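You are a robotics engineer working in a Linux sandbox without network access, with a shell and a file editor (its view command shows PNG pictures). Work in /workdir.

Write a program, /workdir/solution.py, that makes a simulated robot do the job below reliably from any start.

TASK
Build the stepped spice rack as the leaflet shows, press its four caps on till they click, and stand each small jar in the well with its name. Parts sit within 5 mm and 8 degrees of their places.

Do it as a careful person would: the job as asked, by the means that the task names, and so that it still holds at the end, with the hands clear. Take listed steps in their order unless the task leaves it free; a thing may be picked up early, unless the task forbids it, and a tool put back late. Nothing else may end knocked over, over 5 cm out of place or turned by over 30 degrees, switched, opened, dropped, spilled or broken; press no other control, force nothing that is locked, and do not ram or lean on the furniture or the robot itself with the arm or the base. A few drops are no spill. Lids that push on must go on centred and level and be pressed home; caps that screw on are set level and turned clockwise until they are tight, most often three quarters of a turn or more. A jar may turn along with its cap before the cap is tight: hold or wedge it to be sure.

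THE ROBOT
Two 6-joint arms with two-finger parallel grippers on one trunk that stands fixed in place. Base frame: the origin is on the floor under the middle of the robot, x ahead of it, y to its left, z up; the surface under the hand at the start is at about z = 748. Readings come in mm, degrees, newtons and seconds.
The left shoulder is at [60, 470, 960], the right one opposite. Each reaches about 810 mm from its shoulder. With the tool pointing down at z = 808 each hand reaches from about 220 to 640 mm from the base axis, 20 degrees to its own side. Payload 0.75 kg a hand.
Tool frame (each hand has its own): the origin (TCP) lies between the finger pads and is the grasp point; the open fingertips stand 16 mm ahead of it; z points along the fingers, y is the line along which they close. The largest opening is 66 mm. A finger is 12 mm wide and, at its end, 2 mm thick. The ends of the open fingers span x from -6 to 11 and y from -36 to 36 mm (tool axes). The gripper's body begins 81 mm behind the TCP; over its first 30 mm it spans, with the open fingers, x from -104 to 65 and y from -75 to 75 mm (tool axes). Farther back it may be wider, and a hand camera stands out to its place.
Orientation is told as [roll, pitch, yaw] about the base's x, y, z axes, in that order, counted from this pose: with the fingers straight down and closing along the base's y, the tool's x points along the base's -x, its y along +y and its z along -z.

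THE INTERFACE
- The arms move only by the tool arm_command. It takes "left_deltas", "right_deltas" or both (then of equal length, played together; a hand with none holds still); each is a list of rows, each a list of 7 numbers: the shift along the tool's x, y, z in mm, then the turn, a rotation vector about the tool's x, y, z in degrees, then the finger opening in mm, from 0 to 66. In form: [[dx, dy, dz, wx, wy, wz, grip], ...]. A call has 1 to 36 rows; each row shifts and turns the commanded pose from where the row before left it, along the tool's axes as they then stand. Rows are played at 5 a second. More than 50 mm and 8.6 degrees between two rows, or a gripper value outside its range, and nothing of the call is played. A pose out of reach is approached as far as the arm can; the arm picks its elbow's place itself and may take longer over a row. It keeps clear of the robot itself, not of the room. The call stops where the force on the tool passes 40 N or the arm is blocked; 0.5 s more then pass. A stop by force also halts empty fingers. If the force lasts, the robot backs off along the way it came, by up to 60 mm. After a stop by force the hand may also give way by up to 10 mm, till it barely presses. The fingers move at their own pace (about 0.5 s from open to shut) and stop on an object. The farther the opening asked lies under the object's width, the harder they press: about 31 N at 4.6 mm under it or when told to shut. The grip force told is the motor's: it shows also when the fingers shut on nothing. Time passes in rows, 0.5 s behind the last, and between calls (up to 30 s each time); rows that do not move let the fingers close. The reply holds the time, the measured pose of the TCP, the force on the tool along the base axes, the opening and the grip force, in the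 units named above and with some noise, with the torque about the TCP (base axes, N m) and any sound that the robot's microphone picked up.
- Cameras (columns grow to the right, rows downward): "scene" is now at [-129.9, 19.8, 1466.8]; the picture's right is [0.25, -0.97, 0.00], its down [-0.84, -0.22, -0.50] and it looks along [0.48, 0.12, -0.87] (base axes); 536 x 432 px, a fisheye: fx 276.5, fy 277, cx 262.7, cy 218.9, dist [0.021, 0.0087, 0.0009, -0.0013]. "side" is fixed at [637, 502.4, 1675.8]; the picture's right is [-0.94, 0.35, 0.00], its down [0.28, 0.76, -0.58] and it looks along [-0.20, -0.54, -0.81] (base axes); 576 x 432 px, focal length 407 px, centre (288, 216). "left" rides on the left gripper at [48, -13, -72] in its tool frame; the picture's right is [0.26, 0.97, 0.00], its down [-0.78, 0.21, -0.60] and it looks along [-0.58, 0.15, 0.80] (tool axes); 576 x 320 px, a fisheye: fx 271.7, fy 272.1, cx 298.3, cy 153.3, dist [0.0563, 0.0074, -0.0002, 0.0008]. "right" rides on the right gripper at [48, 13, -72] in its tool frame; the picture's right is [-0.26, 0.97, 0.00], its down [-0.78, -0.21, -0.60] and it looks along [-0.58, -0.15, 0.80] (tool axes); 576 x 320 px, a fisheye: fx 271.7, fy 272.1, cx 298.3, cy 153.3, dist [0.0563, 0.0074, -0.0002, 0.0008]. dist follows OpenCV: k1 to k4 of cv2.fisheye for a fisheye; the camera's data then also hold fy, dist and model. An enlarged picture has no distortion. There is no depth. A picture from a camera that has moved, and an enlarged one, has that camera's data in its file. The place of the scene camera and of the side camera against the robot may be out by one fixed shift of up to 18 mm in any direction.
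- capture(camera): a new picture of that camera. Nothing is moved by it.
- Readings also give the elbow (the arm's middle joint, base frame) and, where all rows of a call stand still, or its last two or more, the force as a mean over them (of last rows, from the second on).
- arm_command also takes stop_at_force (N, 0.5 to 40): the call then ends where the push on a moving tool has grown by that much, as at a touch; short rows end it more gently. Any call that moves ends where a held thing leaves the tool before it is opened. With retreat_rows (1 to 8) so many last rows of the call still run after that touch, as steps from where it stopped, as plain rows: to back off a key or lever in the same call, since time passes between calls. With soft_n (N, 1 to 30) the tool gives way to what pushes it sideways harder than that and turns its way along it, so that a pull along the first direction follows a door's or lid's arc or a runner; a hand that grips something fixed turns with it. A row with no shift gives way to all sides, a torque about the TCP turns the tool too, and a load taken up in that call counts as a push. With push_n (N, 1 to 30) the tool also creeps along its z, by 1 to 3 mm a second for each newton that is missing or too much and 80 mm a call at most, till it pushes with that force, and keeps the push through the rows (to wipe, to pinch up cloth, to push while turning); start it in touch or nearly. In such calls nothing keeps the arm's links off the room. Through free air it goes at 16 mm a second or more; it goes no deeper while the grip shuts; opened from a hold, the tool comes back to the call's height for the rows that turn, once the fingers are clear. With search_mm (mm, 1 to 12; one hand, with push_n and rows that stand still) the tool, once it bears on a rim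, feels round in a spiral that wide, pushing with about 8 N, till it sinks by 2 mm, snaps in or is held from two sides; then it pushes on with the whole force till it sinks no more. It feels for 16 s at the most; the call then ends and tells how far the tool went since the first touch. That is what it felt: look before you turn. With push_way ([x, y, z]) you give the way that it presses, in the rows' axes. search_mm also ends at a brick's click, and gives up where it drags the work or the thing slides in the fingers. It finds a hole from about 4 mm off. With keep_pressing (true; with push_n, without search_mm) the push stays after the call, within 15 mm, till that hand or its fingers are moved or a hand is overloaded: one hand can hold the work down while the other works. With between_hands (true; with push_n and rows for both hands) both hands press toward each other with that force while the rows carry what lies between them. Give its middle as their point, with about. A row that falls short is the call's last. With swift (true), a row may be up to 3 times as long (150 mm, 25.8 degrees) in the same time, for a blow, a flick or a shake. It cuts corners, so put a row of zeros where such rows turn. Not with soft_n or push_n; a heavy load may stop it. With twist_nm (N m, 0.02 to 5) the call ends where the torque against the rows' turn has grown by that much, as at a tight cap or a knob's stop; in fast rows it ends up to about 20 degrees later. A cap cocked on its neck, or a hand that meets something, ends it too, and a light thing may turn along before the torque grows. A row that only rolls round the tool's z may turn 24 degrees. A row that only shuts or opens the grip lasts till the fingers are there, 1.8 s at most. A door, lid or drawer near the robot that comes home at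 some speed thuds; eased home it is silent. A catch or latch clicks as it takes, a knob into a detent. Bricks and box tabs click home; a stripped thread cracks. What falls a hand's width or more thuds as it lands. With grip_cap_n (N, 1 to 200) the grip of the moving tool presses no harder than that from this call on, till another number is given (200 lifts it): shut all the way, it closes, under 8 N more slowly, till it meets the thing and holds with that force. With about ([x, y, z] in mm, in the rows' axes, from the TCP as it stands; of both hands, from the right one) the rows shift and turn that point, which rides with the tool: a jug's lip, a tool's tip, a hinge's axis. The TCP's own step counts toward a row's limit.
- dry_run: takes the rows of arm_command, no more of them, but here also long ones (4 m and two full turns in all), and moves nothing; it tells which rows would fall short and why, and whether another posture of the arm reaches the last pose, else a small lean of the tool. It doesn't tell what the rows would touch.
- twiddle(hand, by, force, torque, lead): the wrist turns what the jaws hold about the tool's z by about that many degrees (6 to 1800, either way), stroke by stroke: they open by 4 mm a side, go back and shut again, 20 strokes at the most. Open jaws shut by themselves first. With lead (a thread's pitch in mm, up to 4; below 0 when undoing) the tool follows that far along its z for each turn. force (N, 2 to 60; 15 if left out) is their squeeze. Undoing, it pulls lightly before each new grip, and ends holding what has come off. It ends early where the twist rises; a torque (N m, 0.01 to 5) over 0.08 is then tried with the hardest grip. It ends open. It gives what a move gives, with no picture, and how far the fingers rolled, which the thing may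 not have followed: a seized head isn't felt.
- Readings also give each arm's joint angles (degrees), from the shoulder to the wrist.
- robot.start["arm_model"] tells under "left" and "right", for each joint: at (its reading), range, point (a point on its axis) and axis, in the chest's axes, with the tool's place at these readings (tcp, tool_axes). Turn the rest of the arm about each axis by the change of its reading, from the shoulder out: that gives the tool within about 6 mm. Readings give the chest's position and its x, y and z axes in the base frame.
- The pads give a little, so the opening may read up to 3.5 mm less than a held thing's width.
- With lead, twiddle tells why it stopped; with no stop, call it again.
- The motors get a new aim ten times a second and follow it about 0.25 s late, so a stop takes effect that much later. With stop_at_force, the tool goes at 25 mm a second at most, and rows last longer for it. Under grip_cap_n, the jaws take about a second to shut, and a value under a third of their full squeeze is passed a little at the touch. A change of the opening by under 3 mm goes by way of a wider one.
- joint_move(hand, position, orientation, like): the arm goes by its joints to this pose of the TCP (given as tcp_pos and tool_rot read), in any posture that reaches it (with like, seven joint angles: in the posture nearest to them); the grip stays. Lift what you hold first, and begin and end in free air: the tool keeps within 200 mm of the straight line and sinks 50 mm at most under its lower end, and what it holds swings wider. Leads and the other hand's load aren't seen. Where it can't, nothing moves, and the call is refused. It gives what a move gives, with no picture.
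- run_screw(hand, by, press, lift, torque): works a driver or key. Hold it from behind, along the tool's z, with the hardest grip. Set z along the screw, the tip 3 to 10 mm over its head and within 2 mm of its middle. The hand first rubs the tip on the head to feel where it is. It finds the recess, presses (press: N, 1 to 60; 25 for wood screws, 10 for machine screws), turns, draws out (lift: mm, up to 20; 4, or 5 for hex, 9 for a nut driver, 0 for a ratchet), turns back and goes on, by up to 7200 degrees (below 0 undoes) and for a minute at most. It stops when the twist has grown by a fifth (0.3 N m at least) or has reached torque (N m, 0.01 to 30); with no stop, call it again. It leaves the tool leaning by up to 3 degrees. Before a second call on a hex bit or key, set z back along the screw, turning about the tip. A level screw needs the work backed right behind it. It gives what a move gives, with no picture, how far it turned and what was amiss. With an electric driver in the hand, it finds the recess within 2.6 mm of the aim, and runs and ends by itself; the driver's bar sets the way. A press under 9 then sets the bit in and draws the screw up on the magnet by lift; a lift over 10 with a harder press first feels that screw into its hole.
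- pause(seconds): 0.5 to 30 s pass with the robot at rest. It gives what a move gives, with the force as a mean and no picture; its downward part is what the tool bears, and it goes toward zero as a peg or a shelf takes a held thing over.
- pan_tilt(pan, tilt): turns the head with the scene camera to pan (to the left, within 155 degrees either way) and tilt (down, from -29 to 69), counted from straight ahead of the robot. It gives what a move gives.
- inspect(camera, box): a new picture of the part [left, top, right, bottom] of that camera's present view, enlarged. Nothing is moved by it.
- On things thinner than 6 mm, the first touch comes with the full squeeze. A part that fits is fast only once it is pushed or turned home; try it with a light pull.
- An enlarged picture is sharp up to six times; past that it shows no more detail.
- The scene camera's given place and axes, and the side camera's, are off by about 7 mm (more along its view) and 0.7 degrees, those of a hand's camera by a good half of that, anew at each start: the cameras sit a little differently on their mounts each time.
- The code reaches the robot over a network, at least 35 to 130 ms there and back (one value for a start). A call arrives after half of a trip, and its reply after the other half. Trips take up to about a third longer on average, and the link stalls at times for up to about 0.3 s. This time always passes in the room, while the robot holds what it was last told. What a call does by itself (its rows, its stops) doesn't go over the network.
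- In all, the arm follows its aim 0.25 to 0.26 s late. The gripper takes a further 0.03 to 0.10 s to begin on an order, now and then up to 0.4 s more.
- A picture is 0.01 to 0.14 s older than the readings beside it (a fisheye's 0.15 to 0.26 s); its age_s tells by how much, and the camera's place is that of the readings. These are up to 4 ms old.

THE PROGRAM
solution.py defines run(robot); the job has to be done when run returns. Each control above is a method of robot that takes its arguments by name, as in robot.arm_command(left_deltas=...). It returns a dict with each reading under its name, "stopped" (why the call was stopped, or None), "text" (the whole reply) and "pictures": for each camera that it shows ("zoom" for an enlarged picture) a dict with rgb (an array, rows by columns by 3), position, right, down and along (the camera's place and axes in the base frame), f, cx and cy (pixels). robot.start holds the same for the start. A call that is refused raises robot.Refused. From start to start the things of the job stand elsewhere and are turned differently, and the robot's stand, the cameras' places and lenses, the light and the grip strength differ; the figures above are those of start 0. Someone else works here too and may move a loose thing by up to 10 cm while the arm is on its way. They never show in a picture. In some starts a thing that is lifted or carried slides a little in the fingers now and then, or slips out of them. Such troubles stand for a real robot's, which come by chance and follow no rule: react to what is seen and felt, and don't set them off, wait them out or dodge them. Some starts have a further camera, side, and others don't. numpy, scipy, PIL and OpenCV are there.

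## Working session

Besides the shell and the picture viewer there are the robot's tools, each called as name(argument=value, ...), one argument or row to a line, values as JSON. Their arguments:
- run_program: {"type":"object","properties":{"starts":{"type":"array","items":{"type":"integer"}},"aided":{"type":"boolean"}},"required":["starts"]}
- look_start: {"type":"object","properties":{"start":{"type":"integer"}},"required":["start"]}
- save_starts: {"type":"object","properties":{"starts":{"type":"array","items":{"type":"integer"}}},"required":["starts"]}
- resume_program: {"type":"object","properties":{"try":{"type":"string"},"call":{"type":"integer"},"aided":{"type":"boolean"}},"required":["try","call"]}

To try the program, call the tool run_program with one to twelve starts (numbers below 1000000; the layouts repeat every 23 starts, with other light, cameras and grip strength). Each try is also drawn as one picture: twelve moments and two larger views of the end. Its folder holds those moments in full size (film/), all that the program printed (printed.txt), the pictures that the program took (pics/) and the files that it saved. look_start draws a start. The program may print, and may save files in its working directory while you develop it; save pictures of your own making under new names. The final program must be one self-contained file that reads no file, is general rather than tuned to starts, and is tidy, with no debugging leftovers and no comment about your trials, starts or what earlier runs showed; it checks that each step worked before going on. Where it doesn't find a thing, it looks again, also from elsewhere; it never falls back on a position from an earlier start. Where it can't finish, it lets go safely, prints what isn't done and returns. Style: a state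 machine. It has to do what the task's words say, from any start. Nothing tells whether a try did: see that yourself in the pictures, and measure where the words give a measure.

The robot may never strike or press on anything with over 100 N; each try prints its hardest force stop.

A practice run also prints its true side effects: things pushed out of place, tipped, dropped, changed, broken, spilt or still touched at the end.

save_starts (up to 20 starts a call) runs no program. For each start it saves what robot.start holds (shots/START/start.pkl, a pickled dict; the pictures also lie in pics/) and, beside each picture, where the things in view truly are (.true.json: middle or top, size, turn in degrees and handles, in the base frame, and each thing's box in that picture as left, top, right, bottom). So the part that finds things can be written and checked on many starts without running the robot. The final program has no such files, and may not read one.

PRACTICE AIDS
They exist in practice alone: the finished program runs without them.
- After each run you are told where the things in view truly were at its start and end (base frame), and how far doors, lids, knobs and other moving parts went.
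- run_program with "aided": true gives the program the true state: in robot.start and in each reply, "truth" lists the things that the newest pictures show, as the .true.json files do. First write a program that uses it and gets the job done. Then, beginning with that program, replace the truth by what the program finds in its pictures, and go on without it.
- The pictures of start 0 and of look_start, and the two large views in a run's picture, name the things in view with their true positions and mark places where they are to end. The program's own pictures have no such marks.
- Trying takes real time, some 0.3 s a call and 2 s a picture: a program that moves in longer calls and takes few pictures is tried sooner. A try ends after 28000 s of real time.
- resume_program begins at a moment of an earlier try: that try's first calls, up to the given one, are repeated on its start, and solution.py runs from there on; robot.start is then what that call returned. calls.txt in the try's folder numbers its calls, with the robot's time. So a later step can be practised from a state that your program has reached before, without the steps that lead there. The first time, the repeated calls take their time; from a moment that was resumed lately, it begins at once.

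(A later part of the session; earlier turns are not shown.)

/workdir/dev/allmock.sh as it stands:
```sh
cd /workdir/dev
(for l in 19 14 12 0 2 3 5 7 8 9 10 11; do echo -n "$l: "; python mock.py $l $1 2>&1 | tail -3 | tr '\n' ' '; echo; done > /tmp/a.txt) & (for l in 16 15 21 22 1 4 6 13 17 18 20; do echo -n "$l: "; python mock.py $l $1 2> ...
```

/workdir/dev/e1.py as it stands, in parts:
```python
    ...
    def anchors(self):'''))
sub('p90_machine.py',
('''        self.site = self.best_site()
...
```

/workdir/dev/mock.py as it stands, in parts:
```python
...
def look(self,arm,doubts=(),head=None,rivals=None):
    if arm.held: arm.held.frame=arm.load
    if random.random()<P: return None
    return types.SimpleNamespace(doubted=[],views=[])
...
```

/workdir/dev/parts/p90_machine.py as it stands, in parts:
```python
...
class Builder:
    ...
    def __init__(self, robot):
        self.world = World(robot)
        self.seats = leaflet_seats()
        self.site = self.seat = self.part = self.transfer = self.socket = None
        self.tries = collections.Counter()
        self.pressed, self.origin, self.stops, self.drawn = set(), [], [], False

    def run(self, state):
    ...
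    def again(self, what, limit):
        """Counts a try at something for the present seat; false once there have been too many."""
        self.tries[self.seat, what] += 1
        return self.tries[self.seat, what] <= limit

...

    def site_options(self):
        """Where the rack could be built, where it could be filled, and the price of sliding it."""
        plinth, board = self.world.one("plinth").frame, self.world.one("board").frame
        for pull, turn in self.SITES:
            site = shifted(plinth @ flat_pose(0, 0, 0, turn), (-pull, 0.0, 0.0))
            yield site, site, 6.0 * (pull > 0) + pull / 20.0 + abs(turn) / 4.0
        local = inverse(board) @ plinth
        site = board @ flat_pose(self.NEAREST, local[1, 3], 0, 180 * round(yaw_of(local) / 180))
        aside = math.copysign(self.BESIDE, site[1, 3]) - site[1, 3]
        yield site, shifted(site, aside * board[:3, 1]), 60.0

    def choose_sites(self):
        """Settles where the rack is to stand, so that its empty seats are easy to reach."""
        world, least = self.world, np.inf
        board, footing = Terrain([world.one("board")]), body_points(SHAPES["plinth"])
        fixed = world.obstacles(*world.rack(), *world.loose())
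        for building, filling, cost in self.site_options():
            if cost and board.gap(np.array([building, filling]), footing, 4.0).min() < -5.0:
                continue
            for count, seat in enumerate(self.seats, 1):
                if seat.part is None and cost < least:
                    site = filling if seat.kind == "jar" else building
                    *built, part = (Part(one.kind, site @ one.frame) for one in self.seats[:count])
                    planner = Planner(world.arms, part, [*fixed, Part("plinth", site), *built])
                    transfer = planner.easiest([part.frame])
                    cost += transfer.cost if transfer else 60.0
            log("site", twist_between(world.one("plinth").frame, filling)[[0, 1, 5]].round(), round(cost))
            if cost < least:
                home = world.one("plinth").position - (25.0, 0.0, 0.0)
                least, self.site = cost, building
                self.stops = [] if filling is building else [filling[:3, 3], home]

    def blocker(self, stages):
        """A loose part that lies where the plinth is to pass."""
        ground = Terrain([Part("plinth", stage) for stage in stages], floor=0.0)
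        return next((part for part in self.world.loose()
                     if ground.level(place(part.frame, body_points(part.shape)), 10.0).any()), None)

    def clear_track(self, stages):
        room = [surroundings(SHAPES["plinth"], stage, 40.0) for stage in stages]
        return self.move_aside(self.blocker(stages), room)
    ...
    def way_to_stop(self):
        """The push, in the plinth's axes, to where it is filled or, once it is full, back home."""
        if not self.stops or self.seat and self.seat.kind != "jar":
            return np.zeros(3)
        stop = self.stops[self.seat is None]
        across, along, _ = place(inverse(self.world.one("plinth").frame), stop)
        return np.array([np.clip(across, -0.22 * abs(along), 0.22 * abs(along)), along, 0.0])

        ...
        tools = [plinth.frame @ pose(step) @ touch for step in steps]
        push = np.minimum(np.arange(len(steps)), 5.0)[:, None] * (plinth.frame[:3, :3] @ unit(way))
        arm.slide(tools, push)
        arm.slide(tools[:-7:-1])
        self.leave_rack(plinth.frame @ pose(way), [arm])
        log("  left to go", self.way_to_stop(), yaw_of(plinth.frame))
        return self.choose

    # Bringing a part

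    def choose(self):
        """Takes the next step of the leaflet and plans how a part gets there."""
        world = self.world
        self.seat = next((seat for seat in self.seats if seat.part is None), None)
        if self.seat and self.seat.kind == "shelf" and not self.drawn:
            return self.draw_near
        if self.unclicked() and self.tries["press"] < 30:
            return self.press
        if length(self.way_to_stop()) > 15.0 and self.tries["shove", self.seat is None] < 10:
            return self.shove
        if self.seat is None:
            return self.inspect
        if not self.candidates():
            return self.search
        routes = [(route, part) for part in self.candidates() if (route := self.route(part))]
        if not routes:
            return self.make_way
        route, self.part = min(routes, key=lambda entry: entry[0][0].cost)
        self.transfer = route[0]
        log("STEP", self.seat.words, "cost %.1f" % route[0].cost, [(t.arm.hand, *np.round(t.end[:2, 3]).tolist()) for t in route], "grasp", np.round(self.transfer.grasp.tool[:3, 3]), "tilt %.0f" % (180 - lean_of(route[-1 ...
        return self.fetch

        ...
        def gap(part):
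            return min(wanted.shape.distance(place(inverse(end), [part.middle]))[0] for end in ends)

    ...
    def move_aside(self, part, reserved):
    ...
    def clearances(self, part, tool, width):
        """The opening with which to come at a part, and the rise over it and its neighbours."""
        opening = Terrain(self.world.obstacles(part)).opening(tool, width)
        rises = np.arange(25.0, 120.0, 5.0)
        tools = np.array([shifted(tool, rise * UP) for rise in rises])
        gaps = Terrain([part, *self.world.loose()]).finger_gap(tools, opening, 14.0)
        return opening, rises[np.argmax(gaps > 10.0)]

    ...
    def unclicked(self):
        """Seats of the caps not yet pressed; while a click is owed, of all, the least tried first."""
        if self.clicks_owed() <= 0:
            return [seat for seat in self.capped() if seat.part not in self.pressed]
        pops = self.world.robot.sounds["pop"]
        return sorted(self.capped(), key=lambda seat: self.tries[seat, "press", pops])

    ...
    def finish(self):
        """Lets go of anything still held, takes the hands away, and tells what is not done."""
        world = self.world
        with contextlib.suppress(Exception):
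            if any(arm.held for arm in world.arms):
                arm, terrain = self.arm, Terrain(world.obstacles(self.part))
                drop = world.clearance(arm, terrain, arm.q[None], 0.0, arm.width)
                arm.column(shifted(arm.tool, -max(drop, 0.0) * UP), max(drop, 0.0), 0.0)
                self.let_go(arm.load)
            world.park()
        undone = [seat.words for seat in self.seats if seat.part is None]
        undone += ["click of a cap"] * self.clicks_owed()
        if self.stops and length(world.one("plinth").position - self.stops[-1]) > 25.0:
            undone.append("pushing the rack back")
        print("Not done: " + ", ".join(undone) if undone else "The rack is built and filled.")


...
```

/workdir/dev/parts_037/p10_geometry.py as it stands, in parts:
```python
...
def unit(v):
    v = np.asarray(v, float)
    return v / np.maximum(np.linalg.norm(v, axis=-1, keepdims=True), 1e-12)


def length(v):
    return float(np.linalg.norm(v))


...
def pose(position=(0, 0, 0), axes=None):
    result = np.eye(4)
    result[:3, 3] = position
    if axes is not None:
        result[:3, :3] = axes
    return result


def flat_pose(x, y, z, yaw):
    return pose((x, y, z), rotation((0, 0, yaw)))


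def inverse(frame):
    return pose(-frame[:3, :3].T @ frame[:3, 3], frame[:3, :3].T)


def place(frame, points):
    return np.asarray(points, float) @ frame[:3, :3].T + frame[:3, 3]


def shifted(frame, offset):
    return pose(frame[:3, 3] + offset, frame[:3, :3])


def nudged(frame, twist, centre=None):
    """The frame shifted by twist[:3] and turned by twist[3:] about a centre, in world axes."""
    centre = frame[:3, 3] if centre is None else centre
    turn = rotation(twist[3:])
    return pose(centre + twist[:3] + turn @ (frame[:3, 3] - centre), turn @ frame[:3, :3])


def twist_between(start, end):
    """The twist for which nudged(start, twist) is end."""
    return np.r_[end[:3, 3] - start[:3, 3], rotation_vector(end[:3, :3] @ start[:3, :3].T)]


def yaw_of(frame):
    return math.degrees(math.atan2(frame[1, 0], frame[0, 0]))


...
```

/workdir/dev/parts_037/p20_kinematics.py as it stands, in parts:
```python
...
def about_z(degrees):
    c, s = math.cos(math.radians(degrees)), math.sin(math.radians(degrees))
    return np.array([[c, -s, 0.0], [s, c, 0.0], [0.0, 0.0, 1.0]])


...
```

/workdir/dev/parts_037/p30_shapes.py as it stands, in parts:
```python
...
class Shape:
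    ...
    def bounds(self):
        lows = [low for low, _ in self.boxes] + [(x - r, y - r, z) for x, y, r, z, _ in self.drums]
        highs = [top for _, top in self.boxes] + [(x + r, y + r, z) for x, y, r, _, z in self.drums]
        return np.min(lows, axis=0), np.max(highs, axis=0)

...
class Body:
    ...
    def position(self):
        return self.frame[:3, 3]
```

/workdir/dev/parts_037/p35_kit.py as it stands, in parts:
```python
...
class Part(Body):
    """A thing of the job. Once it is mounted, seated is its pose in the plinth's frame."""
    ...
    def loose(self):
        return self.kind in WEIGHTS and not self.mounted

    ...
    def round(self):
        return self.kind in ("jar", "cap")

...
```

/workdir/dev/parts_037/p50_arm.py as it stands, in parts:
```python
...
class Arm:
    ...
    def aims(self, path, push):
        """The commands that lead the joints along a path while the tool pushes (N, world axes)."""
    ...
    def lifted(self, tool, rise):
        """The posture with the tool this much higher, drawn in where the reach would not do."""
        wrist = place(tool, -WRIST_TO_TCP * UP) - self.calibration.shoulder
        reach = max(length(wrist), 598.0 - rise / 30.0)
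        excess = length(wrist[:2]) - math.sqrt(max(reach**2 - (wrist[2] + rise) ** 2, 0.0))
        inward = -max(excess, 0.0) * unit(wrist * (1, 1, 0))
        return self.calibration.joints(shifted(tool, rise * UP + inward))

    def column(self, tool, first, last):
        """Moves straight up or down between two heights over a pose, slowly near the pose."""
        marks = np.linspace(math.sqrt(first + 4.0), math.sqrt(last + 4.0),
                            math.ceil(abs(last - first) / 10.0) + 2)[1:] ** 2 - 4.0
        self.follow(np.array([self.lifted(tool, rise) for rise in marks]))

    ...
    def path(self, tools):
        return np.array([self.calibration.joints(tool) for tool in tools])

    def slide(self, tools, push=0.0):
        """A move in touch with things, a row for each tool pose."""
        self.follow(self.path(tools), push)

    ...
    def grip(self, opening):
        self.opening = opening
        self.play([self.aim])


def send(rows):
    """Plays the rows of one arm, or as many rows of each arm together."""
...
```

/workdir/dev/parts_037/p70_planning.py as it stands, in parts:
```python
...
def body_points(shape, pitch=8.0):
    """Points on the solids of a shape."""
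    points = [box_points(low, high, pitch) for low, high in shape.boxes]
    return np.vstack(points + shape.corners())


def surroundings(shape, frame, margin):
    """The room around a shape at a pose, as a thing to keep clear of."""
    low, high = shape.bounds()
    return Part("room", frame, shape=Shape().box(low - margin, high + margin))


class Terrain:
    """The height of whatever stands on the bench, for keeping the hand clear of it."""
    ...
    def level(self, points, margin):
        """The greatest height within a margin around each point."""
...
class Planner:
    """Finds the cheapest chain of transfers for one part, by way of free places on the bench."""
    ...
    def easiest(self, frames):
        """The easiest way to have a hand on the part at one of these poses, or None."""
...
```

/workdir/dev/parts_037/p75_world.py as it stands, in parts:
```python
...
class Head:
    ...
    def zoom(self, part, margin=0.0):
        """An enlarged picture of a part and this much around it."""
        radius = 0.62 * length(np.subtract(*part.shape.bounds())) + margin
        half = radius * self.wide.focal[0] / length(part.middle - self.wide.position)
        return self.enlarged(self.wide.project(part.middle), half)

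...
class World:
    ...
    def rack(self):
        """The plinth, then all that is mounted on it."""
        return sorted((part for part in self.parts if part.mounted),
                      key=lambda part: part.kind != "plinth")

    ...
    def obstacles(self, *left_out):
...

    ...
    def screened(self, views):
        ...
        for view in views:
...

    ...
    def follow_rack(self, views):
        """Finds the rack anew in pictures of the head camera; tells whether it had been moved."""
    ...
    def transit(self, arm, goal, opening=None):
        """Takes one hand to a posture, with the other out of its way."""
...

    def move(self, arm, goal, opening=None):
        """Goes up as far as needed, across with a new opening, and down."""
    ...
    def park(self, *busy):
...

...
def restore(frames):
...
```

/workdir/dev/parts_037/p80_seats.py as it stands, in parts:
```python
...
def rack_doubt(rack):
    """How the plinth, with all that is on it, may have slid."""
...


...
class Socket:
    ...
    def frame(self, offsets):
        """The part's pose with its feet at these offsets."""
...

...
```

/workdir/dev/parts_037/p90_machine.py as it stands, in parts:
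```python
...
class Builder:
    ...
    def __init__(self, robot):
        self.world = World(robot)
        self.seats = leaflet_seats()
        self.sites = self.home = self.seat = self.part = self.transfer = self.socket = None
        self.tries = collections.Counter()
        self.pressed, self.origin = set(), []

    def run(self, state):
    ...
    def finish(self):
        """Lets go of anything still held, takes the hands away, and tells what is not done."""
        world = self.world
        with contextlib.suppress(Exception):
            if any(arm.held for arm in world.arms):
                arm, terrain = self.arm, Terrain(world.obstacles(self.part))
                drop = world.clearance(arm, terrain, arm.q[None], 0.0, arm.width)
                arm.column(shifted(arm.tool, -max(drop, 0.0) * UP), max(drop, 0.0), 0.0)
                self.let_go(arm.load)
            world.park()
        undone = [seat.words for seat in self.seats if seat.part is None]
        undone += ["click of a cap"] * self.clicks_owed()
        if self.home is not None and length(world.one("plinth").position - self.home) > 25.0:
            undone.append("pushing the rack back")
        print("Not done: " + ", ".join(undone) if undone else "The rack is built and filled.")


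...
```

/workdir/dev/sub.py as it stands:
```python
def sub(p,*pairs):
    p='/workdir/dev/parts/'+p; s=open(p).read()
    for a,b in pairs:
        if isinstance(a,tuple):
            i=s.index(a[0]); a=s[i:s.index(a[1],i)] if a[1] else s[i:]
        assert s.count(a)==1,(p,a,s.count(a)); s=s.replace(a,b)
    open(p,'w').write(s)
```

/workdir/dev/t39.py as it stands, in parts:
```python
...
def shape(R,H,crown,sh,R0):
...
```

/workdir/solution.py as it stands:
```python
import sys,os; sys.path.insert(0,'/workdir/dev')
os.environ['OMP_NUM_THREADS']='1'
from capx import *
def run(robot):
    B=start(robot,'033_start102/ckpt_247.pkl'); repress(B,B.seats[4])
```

```bash
cd /workdir/dev; python - <<'E'
from sub import sub
sub('p90_machine.py',
("""        self.site = self.seat = self.part = self.transfer = self.socket = None
        self.tries = collections.Counter()
        self.pressed, self.origin, self.stops, self.drawn = set(), [], [], False
""","""        self.sites = self.home = self.seat = self.part = self.transfer = self.socket = None
        self.tries = collections.Counter()
        self.pressed, self.origin = set(), []
"""),
(("    def site_options(self):","    # Bringing a part"),
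'''    def site_options(self):
        """Ways to slide the rack, with their price: nearer, and once shelved, over to one arm."""
        plinth, board = self.world.one("plinth").frame, self.world.one("board").frame
        for pull, turn in self.SITES:
            site = shifted(plinth @ flat_pose(0, 0, 0, turn), (-pull, 0.0, 0.0))
            yield {"shelf": site}, 6.0 * (pull > 0) + pull / 20.0 + abs(turn) / 4.0
        local = inverse(board) @ plinth
        site = board @ flat_pose(self.NEAREST, local[1, 3], 0, 180 * round(yaw_of(local) / 180))
        aside = math.copysign(self.BESIDE, site[1, 3]) - site[1, 3]
        yield {"shelf": site, "cap": shifted(site, aside * board[:3, 1])}, 45.0

    def best_sites(self):
        """Where the rack is to stand from which kind of part on, for its seats to be in reach."""
        world, best = self.world, (np.inf, {})
        board, footing = Terrain([world.one("board")]), body_points(SHAPES["plinth"])
        fixed = world.obstacles(*world.rack(), *world.loose())
        for sites, cost in self.site_options():
            if cost and board.gap(np.array([*sites.values()]), footing, 4.0).min() < -5.0:
                continue
            site = sites["shelf"]
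            for count, seat in enumerate(self.seats, 1):
                site = sites.get(seat.kind, site)
                if seat.part is None and cost < best[0]:
                    *built, part = (Part(one.kind, site @ one.frame) for one in self.seats[:count])
                    planner = Planner(world.arms, part, [*fixed, Part("plinth", site), *built])
                    transfer = planner.easiest([part.frame])
                    cost += transfer.cost if transfer else 60.0
            log("site", twist_between(world.one("plinth").frame, site)[[0, 1, 5]].round(), round(cost))
            best = min(best, (cost, sites), key=lambda option: option[0])
        return best[1]

    def clear_track(self, stages):
        """The state that takes a loose part out of the plinth's way, if one lies there."""
        ground = Terrain([Part("plinth", stage) for stage in stages], floor=0.0)
        room = [surroundings(SHAPES["plinth"], stage, 40.0) for stage in stages]
        for part in self.world.loose():
            if ground.level(place(part.frame, body_points(part.shape)), 10.0).any():
                return self.move_aside(part, room)
        return None

    def handles(self, way):
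        """By which of its parts which arm slides the rack: by both sides, or by the top shelf."""
        world = self.world
        if self.seat.kind == "shelf":
            return zip(sorted(world.rack()[1:], key=lambda side: -side.position[1]), world.arms)
        shelves = [seat.part for seat in self.seats if seat.kind == "shelf"]
        return [(shelves[-1], max(world.arms, key=lambda arm: arm.side * self.sites["cap"][1, 3]))]

    def draw(self):
        """Slides the rack to the site where it is to take the next parts."""
        world, plinth, kind = self.world, self.world.one("plinth"), self.seat.kind
        way = twist_between(plinth.frame, self.sites[kind])
        near_enough = length(way * (1, 1, 0, 0, 0, 2)) < (5.0 if kind == "shelf" else 9.0)
        if near_enough or not self.again("draw", 12):
            del self.sites[kind]
            return self.choose
        stages = [nudged(plinth.frame, share * way) for share in (0.5, 1.0)]
        if clearing := self.clear_track(stages):
            return clearing
        passed = [Part(part.kind, plinth.frame @ inverse(stage) @ part.frame)
                  for part in world.loose() for stage in stages]
        holds = {}
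        for part, arm in self.handles(way):
            planner = Planner([arm], part, world.obstacles(part) + passed, berth=BERTH)
            holds[part] = planner.easiest([part.frame])
        if not all(holds.values()):
            del self.sites[kind]
            return self.choose
        log("DRAW", way, [(hold.cost, hold.grasp.tool[:3, 3].round()) for hold in holds.values()])
        arms = [hold.arm for hold in holds.values()]
        world.park(*arms)
        for part, hold in holds.items():
            arm, tool = hold.arm, part.frame @ hold.grasp.tool
            opening, rise = self.clearances(part, tool, hold.grasp.width)
            world.move(arm, arm.lifted(tool, rise), opening)
            fit = world.look(arm, [rack_doubt(world.rack())])
            if not fit or fit.doubted:
                return self.recover
            arm.column(part.frame @ hold.grasp.tool, rise, 0.0)
        self.pull(self.sites[kind], arms)
        log("  left to go", twist_between(plinth.frame, self.sites[kind]))
        return self.draw

    def pull(self, site, arms):
        """The hands shut on the rack, slide it to a site and let go."""
        plinth = self.world.one("plinth")
        way, rows = twist_between(plinth.frame, site), {}
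        openings = [arm.opening for arm in arms]
        for arm in arms:
            tools = [nudged(arm.tool, step, plinth.position)
                     for step in np.linspace(0.0, way, 6 + round(length(way[:3]) / 4.0))]
            arm.grip(0.0)
            push = 3.0 * unit((tools[-1] - tools[0])[:3, 3]) - 1.5 * UP
            rows[arm] = arm.rows(arm.aims(arm.path(tools), push))
        send(rows)
        for arm, opening in zip(arms, openings):
            arm.grip(opening)
        self.leave_rack(site, arms)

    def leave_rack(self, site, arms):
        """Takes the hands from the rack that they have slid to a site, and finds it anew."""
        world = self.world
        restore({part: site @ part.seated for part in world.rack()})
        for arm in arms:
            arm.column(arm.tool, 0.0, 35.0)
        world.park()
        world.follow_rack(world.screened([world.head.zoom(world.one("plinth"), 60.0)]))

    def put_back(self):
        """Pushes the finished rack, with open fingers against its end, back to where it stood."""
        world, plinth = self.world, self.world.one("plinth")
        across, along, _ = place(inverse(plinth.frame), self.home)
        if abs(along) < 15.0 or not self.again("put back", 5):
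            return self.inspect
        ahead = np.array([np.clip(across / abs(along), -0.22, 0.22), np.sign(along), 0.0])
        stroke = min(abs(along), self.STROKE)
        spot = pose(10.0 * UP - (plinth.shape.bounds()[1][1] + 10.0) * ahead,
                    about_z(90.0 * ahead[1]))
        target = Part("side", plinth.frame @ spot)
        hold = Planner(world.arms, target, world.obstacles(), SHOVES).easiest([target.frame])
        if not hold:
            return self.inspect
        log("PUT BACK", stroke * ahead, hold.arm.hand, hold.cost)
        arm, touch = hold.arm, spot @ hold.grasp.tool
        world.transit(arm, arm.lifted(plinth.frame @ touch, 35.0), FULL_OPENING)
        fit = world.look(arm, [rack_doubt(world.rack())])
        if not fit or fit.doubted:
            return self.recover
        arm.column(plinth.frame @ touch, 35.0, 0.0)
        steps = np.linspace(0.0, stroke + 10.0, 6 + round(stroke / 4.0))
        tools = [plinth.frame @ pose(step * ahead) @ touch for step in steps]
        arm.slide(tools, np.outer(np.minimum(steps / 3.0, 5.0), plinth.frame[:3, :3] @ ahead))
        arm.slide(tools[:-7:-1])
        self.leave_rack(plinth.frame @ pose(stroke * ahead), [arm])
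        log("  left to go", plinth.position - self.home, yaw_of(plinth.frame))
        return self.choose

'''),
("""        if self.seat and self.seat.kind == "shelf" and not self.drawn:
            return self.draw_near
        if self.unclicked() and self.tries["press"] < 30:
            return self.press
        if length(self.way_to_stop()) > 15.0 and self.tries["shove", self.seat is None] < 10:
            return self.shove
        if self.seat is None:
            return self.inspect
""","""        if self.seat and self.seat.kind == "shelf" and self.sites is None:
            self.sites = self.best_sites()
            if len(self.sites) > 1:
                self.home = world.one("plinth").position - (25.0, 0.0, 0.0)
        if self.seat and self.sites and self.seat.kind in self.sites:
            return self.draw
        if self.unclicked() and self.tries["press"] < 30:
            return self.press
        if self.seat is None:
            return self.inspect if self.home is None else self.put_back
"""),
("    def handles(self, way):","    def handles(self):"),("self.handles(way)","self.handles()"),
("""        if self.stops and length(world.one("plinth").position - self.stops[-1]) > 25.0:
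""","""        if self.home is not None and length(world.one("plinth").position - self.home) > 25.0:
"""))
E
python mock.py 12; grep -n -E "^(STEP|ASIDE|DRAW|site|PUT|SHOVE|  left|  BUMP)" /tmp/mock12.txt | cut -c1-160; grep -n "draw_near" *.py parts/*.py *.sh
```

```text
The rack is built and filled.
396
2:STEP left side cost 7.8 [('right', 633.0, -48.0)] grasp [70. -0. 86.] tilt 40
15:STEP right side cost 5.6 [('left', 603.0, 240.0)] grasp [42.  0. 66.] tilt 0
28:site [0. 0. 0.] 374
29:site [-25.   0.   0.] 327
30:site [-41.   0.   0.] 267
31:site [-30.   0.  10.] 265
32:site [-30.   0. -10.] 267
33:site [-15.   0. -18.] 282
34:site [-68. 184.  -6.] 62
36:ASIDE cap [473. 100. 760.] [('left', 390.0, 105.0)]
43:DRAW [-68.   0.   0.   0.   0.  -6.] [(np.float64(0.5336260758167579), array([20.,  0., 58.])), (np.float64(2.1480623680218836), array([48., -0., 64.]))]
44:  left to go [0. 0. 0. 0. 0. 0.]
47:STEP light shelf cost 20.7 [('left', 565.0, 625.0), ('left', 592.0, 96.0)] grasp [ 0. 10. 17.] tilt 20
53:STEP light shelf cost 12.1 [('left', 592.0, 96.0)] grasp [ -0. -61.  20.] tilt 20
66:STEP dark shelf cost 6.0 [('left', 529.0, 96.0)] grasp [  0. -27.  18.] tilt 10
80:ASIDE rail [540. 293. 760.] [('left', 405.0, 305.0)]
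87:DRAW [  0. 184.   0.   0.   0.   0.] [(np.float64(0.1972958882251131), array([  0., -18.,  20.]))]
88:  left to go [0. 0. 0. 0. 0. 0.]
91:STEP left cap of the light shelf cost 13.7 [('left', 592.0, 135.0)] grasp [ 3.  0. 24.] tilt 20
107:STEP right cap of the light shelf cost 11.5 [('left', 592.0, 425.0)] grasp [-6.  0. 21.] tilt 45
123:STEP left cap of the dark shelf cost 11.7 [('left', 529.0, 135.0)] grasp [-4.  0. 22.] tilt 40
139:STEP right cap of the dark shelf cost 13.8 [('right', 390.0, 30.0), ('left', 529.0, 425.0)] grasp [ 0.  0. 23.] tilt 10
145:STEP right cap of the dark shelf cost 5.8 [('left', 529.0, 425.0)] grasp [ 2.  0. 23.] tilt 10
161:STEP rail cost 5.1 [('left', 486.0, 280.0)] grasp [  0. -80.  20.] tilt 0
175:STEP rose jar cost 12.2 [('right', 415.0, -70.0), ('left', 529.0, 382.0)] grasp [ 4.  0. 72.] tilt 30
181:STEP rose jar cost 5.4 [('left', 529.0, 382.0)] grasp [-1.  0. 73.] tilt 30
193:STEP sumac jar cost 12.4 [('right', 415.0, -70.0), ('left', 529.0, 331.0)] grasp [ 4.  0. 72.] tilt 30
199:STEP sumac jar cost 5.4 [('left', 529.0, 331.0)] grasp [-1.  0. 73.] tilt 30
211:STEP curry jar cost 12.7 [('right', 415.0, -70.0), ('left', 529.0, 280.0)] grasp [-1.  0. 73.] tilt 30
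217:STEP curry jar cost 5.4 [('left', 529.0, 280.0)] grasp [-1.  0. 73.] tilt 30
229:STEP poppy jar cost 12.0 [('right', 415.0, -70.0), ('left', 529.0, 229.0)] grasp [ 3.  0. 73.] tilt 30
235:STEP poppy jar cost 5.4 [('left', 529.0, 229.0)] grasp [-1.  0. 73.] tilt 30
247:STEP cinnamon jar cost 12.6 [('right', 415.0, -70.0), ('left', 529.0, 178.0)] grasp [-1.  0. 73.] tilt 30
253:STEP cinnamon jar cost 5.4 [('left', 529.0, 178.0)] grasp [-1.  0. 73.] tilt 30
265:STEP pepper jar cost 12.9 [('right', 415.0, -70.0), ('left', 592.0, 382.0)] grasp [ 4.  0. 72.] tilt 30
271:STEP pepper jar cost 6.3 [('left', 592.0, 382.0)] grasp [-1.  0. 73.] tilt 30
283:STEP turmeric jar cost 12.4 [('right', 415.0, -70.0), ('left', 592.0, 331.0)] grasp [ 4.  0. 72.] tilt 30
289:STEP turmeric jar cost 5.7 [('left', 592.0, 331.0)] grasp [-1.  0. 73.] tilt 30
301:STEP dill jar cost 14.5 [('right', 415.0, -70.0), ('left', 592.0, 280.0)] grasp [ 4.  0. 72.] tilt 20
307:STEP dill jar cost 8.1 [('left', 592.0, 280.0)] grasp [ 8.  0. 70.] tilt 20
319:STEP paprika jar cost 16.2 [('right', 415.0, -70.0), ('left', 592.0, 229.0)] grasp [ 4.  0. 72.] tilt 20
325:STEP paprika jar cost 9.6 [('left', 592.0, 229.0)] grasp [ 8.  0. 70.] tilt 20
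337:STEP salt jar cost 15.8 [('right', 415.0, 80.0), ('left', 592.0, 178.0)] grasp [-1.  0. 73.] tilt 10
343:STEP salt jar cost 8.6 [('left', 592.0, 178.0)] grasp [ 6.  0. 72.] tilt 10
356:PUT BACK [-22. 100.   0.] left 0.375
357:  left to go [-21.  84.   0.] -180.0
360:PUT BACK [-18.48  84.     0.  ] left 0.375
361:  left to go [-2.52 -0.    0.  ] -180.0
e1.py:296:    def draw_near(self):
e1.py:328:        return self.draw_near
e1.py:352:            return self.draw_near
e1.py:355:            return self.draw_near
```

```bash
cd /workdir/dev; nproc; grep -n "^def send" -A32 parts/p50_arm.py; time bash allmock.sh; cat stub.py
```

```text
2
305:def send(rows):
306-    """Plays the rows of one arm, or as many rows of each arm together."""
307-    robot, count = next(iter(rows)).robot, min(map(len, rows.values()))
308-    for first in range(0, count, ROWS_PER_CALL):
309-        reply = robot.call("arm_command", **{arm.hand + "_deltas": own[first:first + ROWS_PER_CALL]
310-                                             for arm, own in rows.items()})
311-        for arm in rows:
312-            arm.read(reply)
313-            arm.aim = arm.idle if reply["stopped"] else arm.aim
314-        if reply["stopped"]:
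315-            raise Bumped(reply["stopped"])
316-
317-
19: ok 327 |14: ok 345 |12: ok 396 |0: ok 270 |2: ok 279 |3: ok 272 |5: ok 288 |7: ok 260 |8: ok 277 |9: ok 259 |10: ok 250 |11: ok 287 |16: ok 327 |15: ok 287 |21: ok 271 |22: ok 296 |1: ok 280 |4: ok 266 |6: ok 275 |13: ok 250 |17: ok 240 |18: ok 274 |20: ok 249 |import sys,os; sys.path.insert(0,'/workdir/dev')
os.environ['OMP_NUM_THREADS']='1'
from exp import go
def run(robot): go(robot)
real	4m14.355s
user	7m9.680s
sys	0m8.388s
```

```bash
cd /workdir; cp dev/stub.py solution.py; rm -rf dev/parts_038; cp -r dev/parts dev/parts_038
```

```text
(no output)
```

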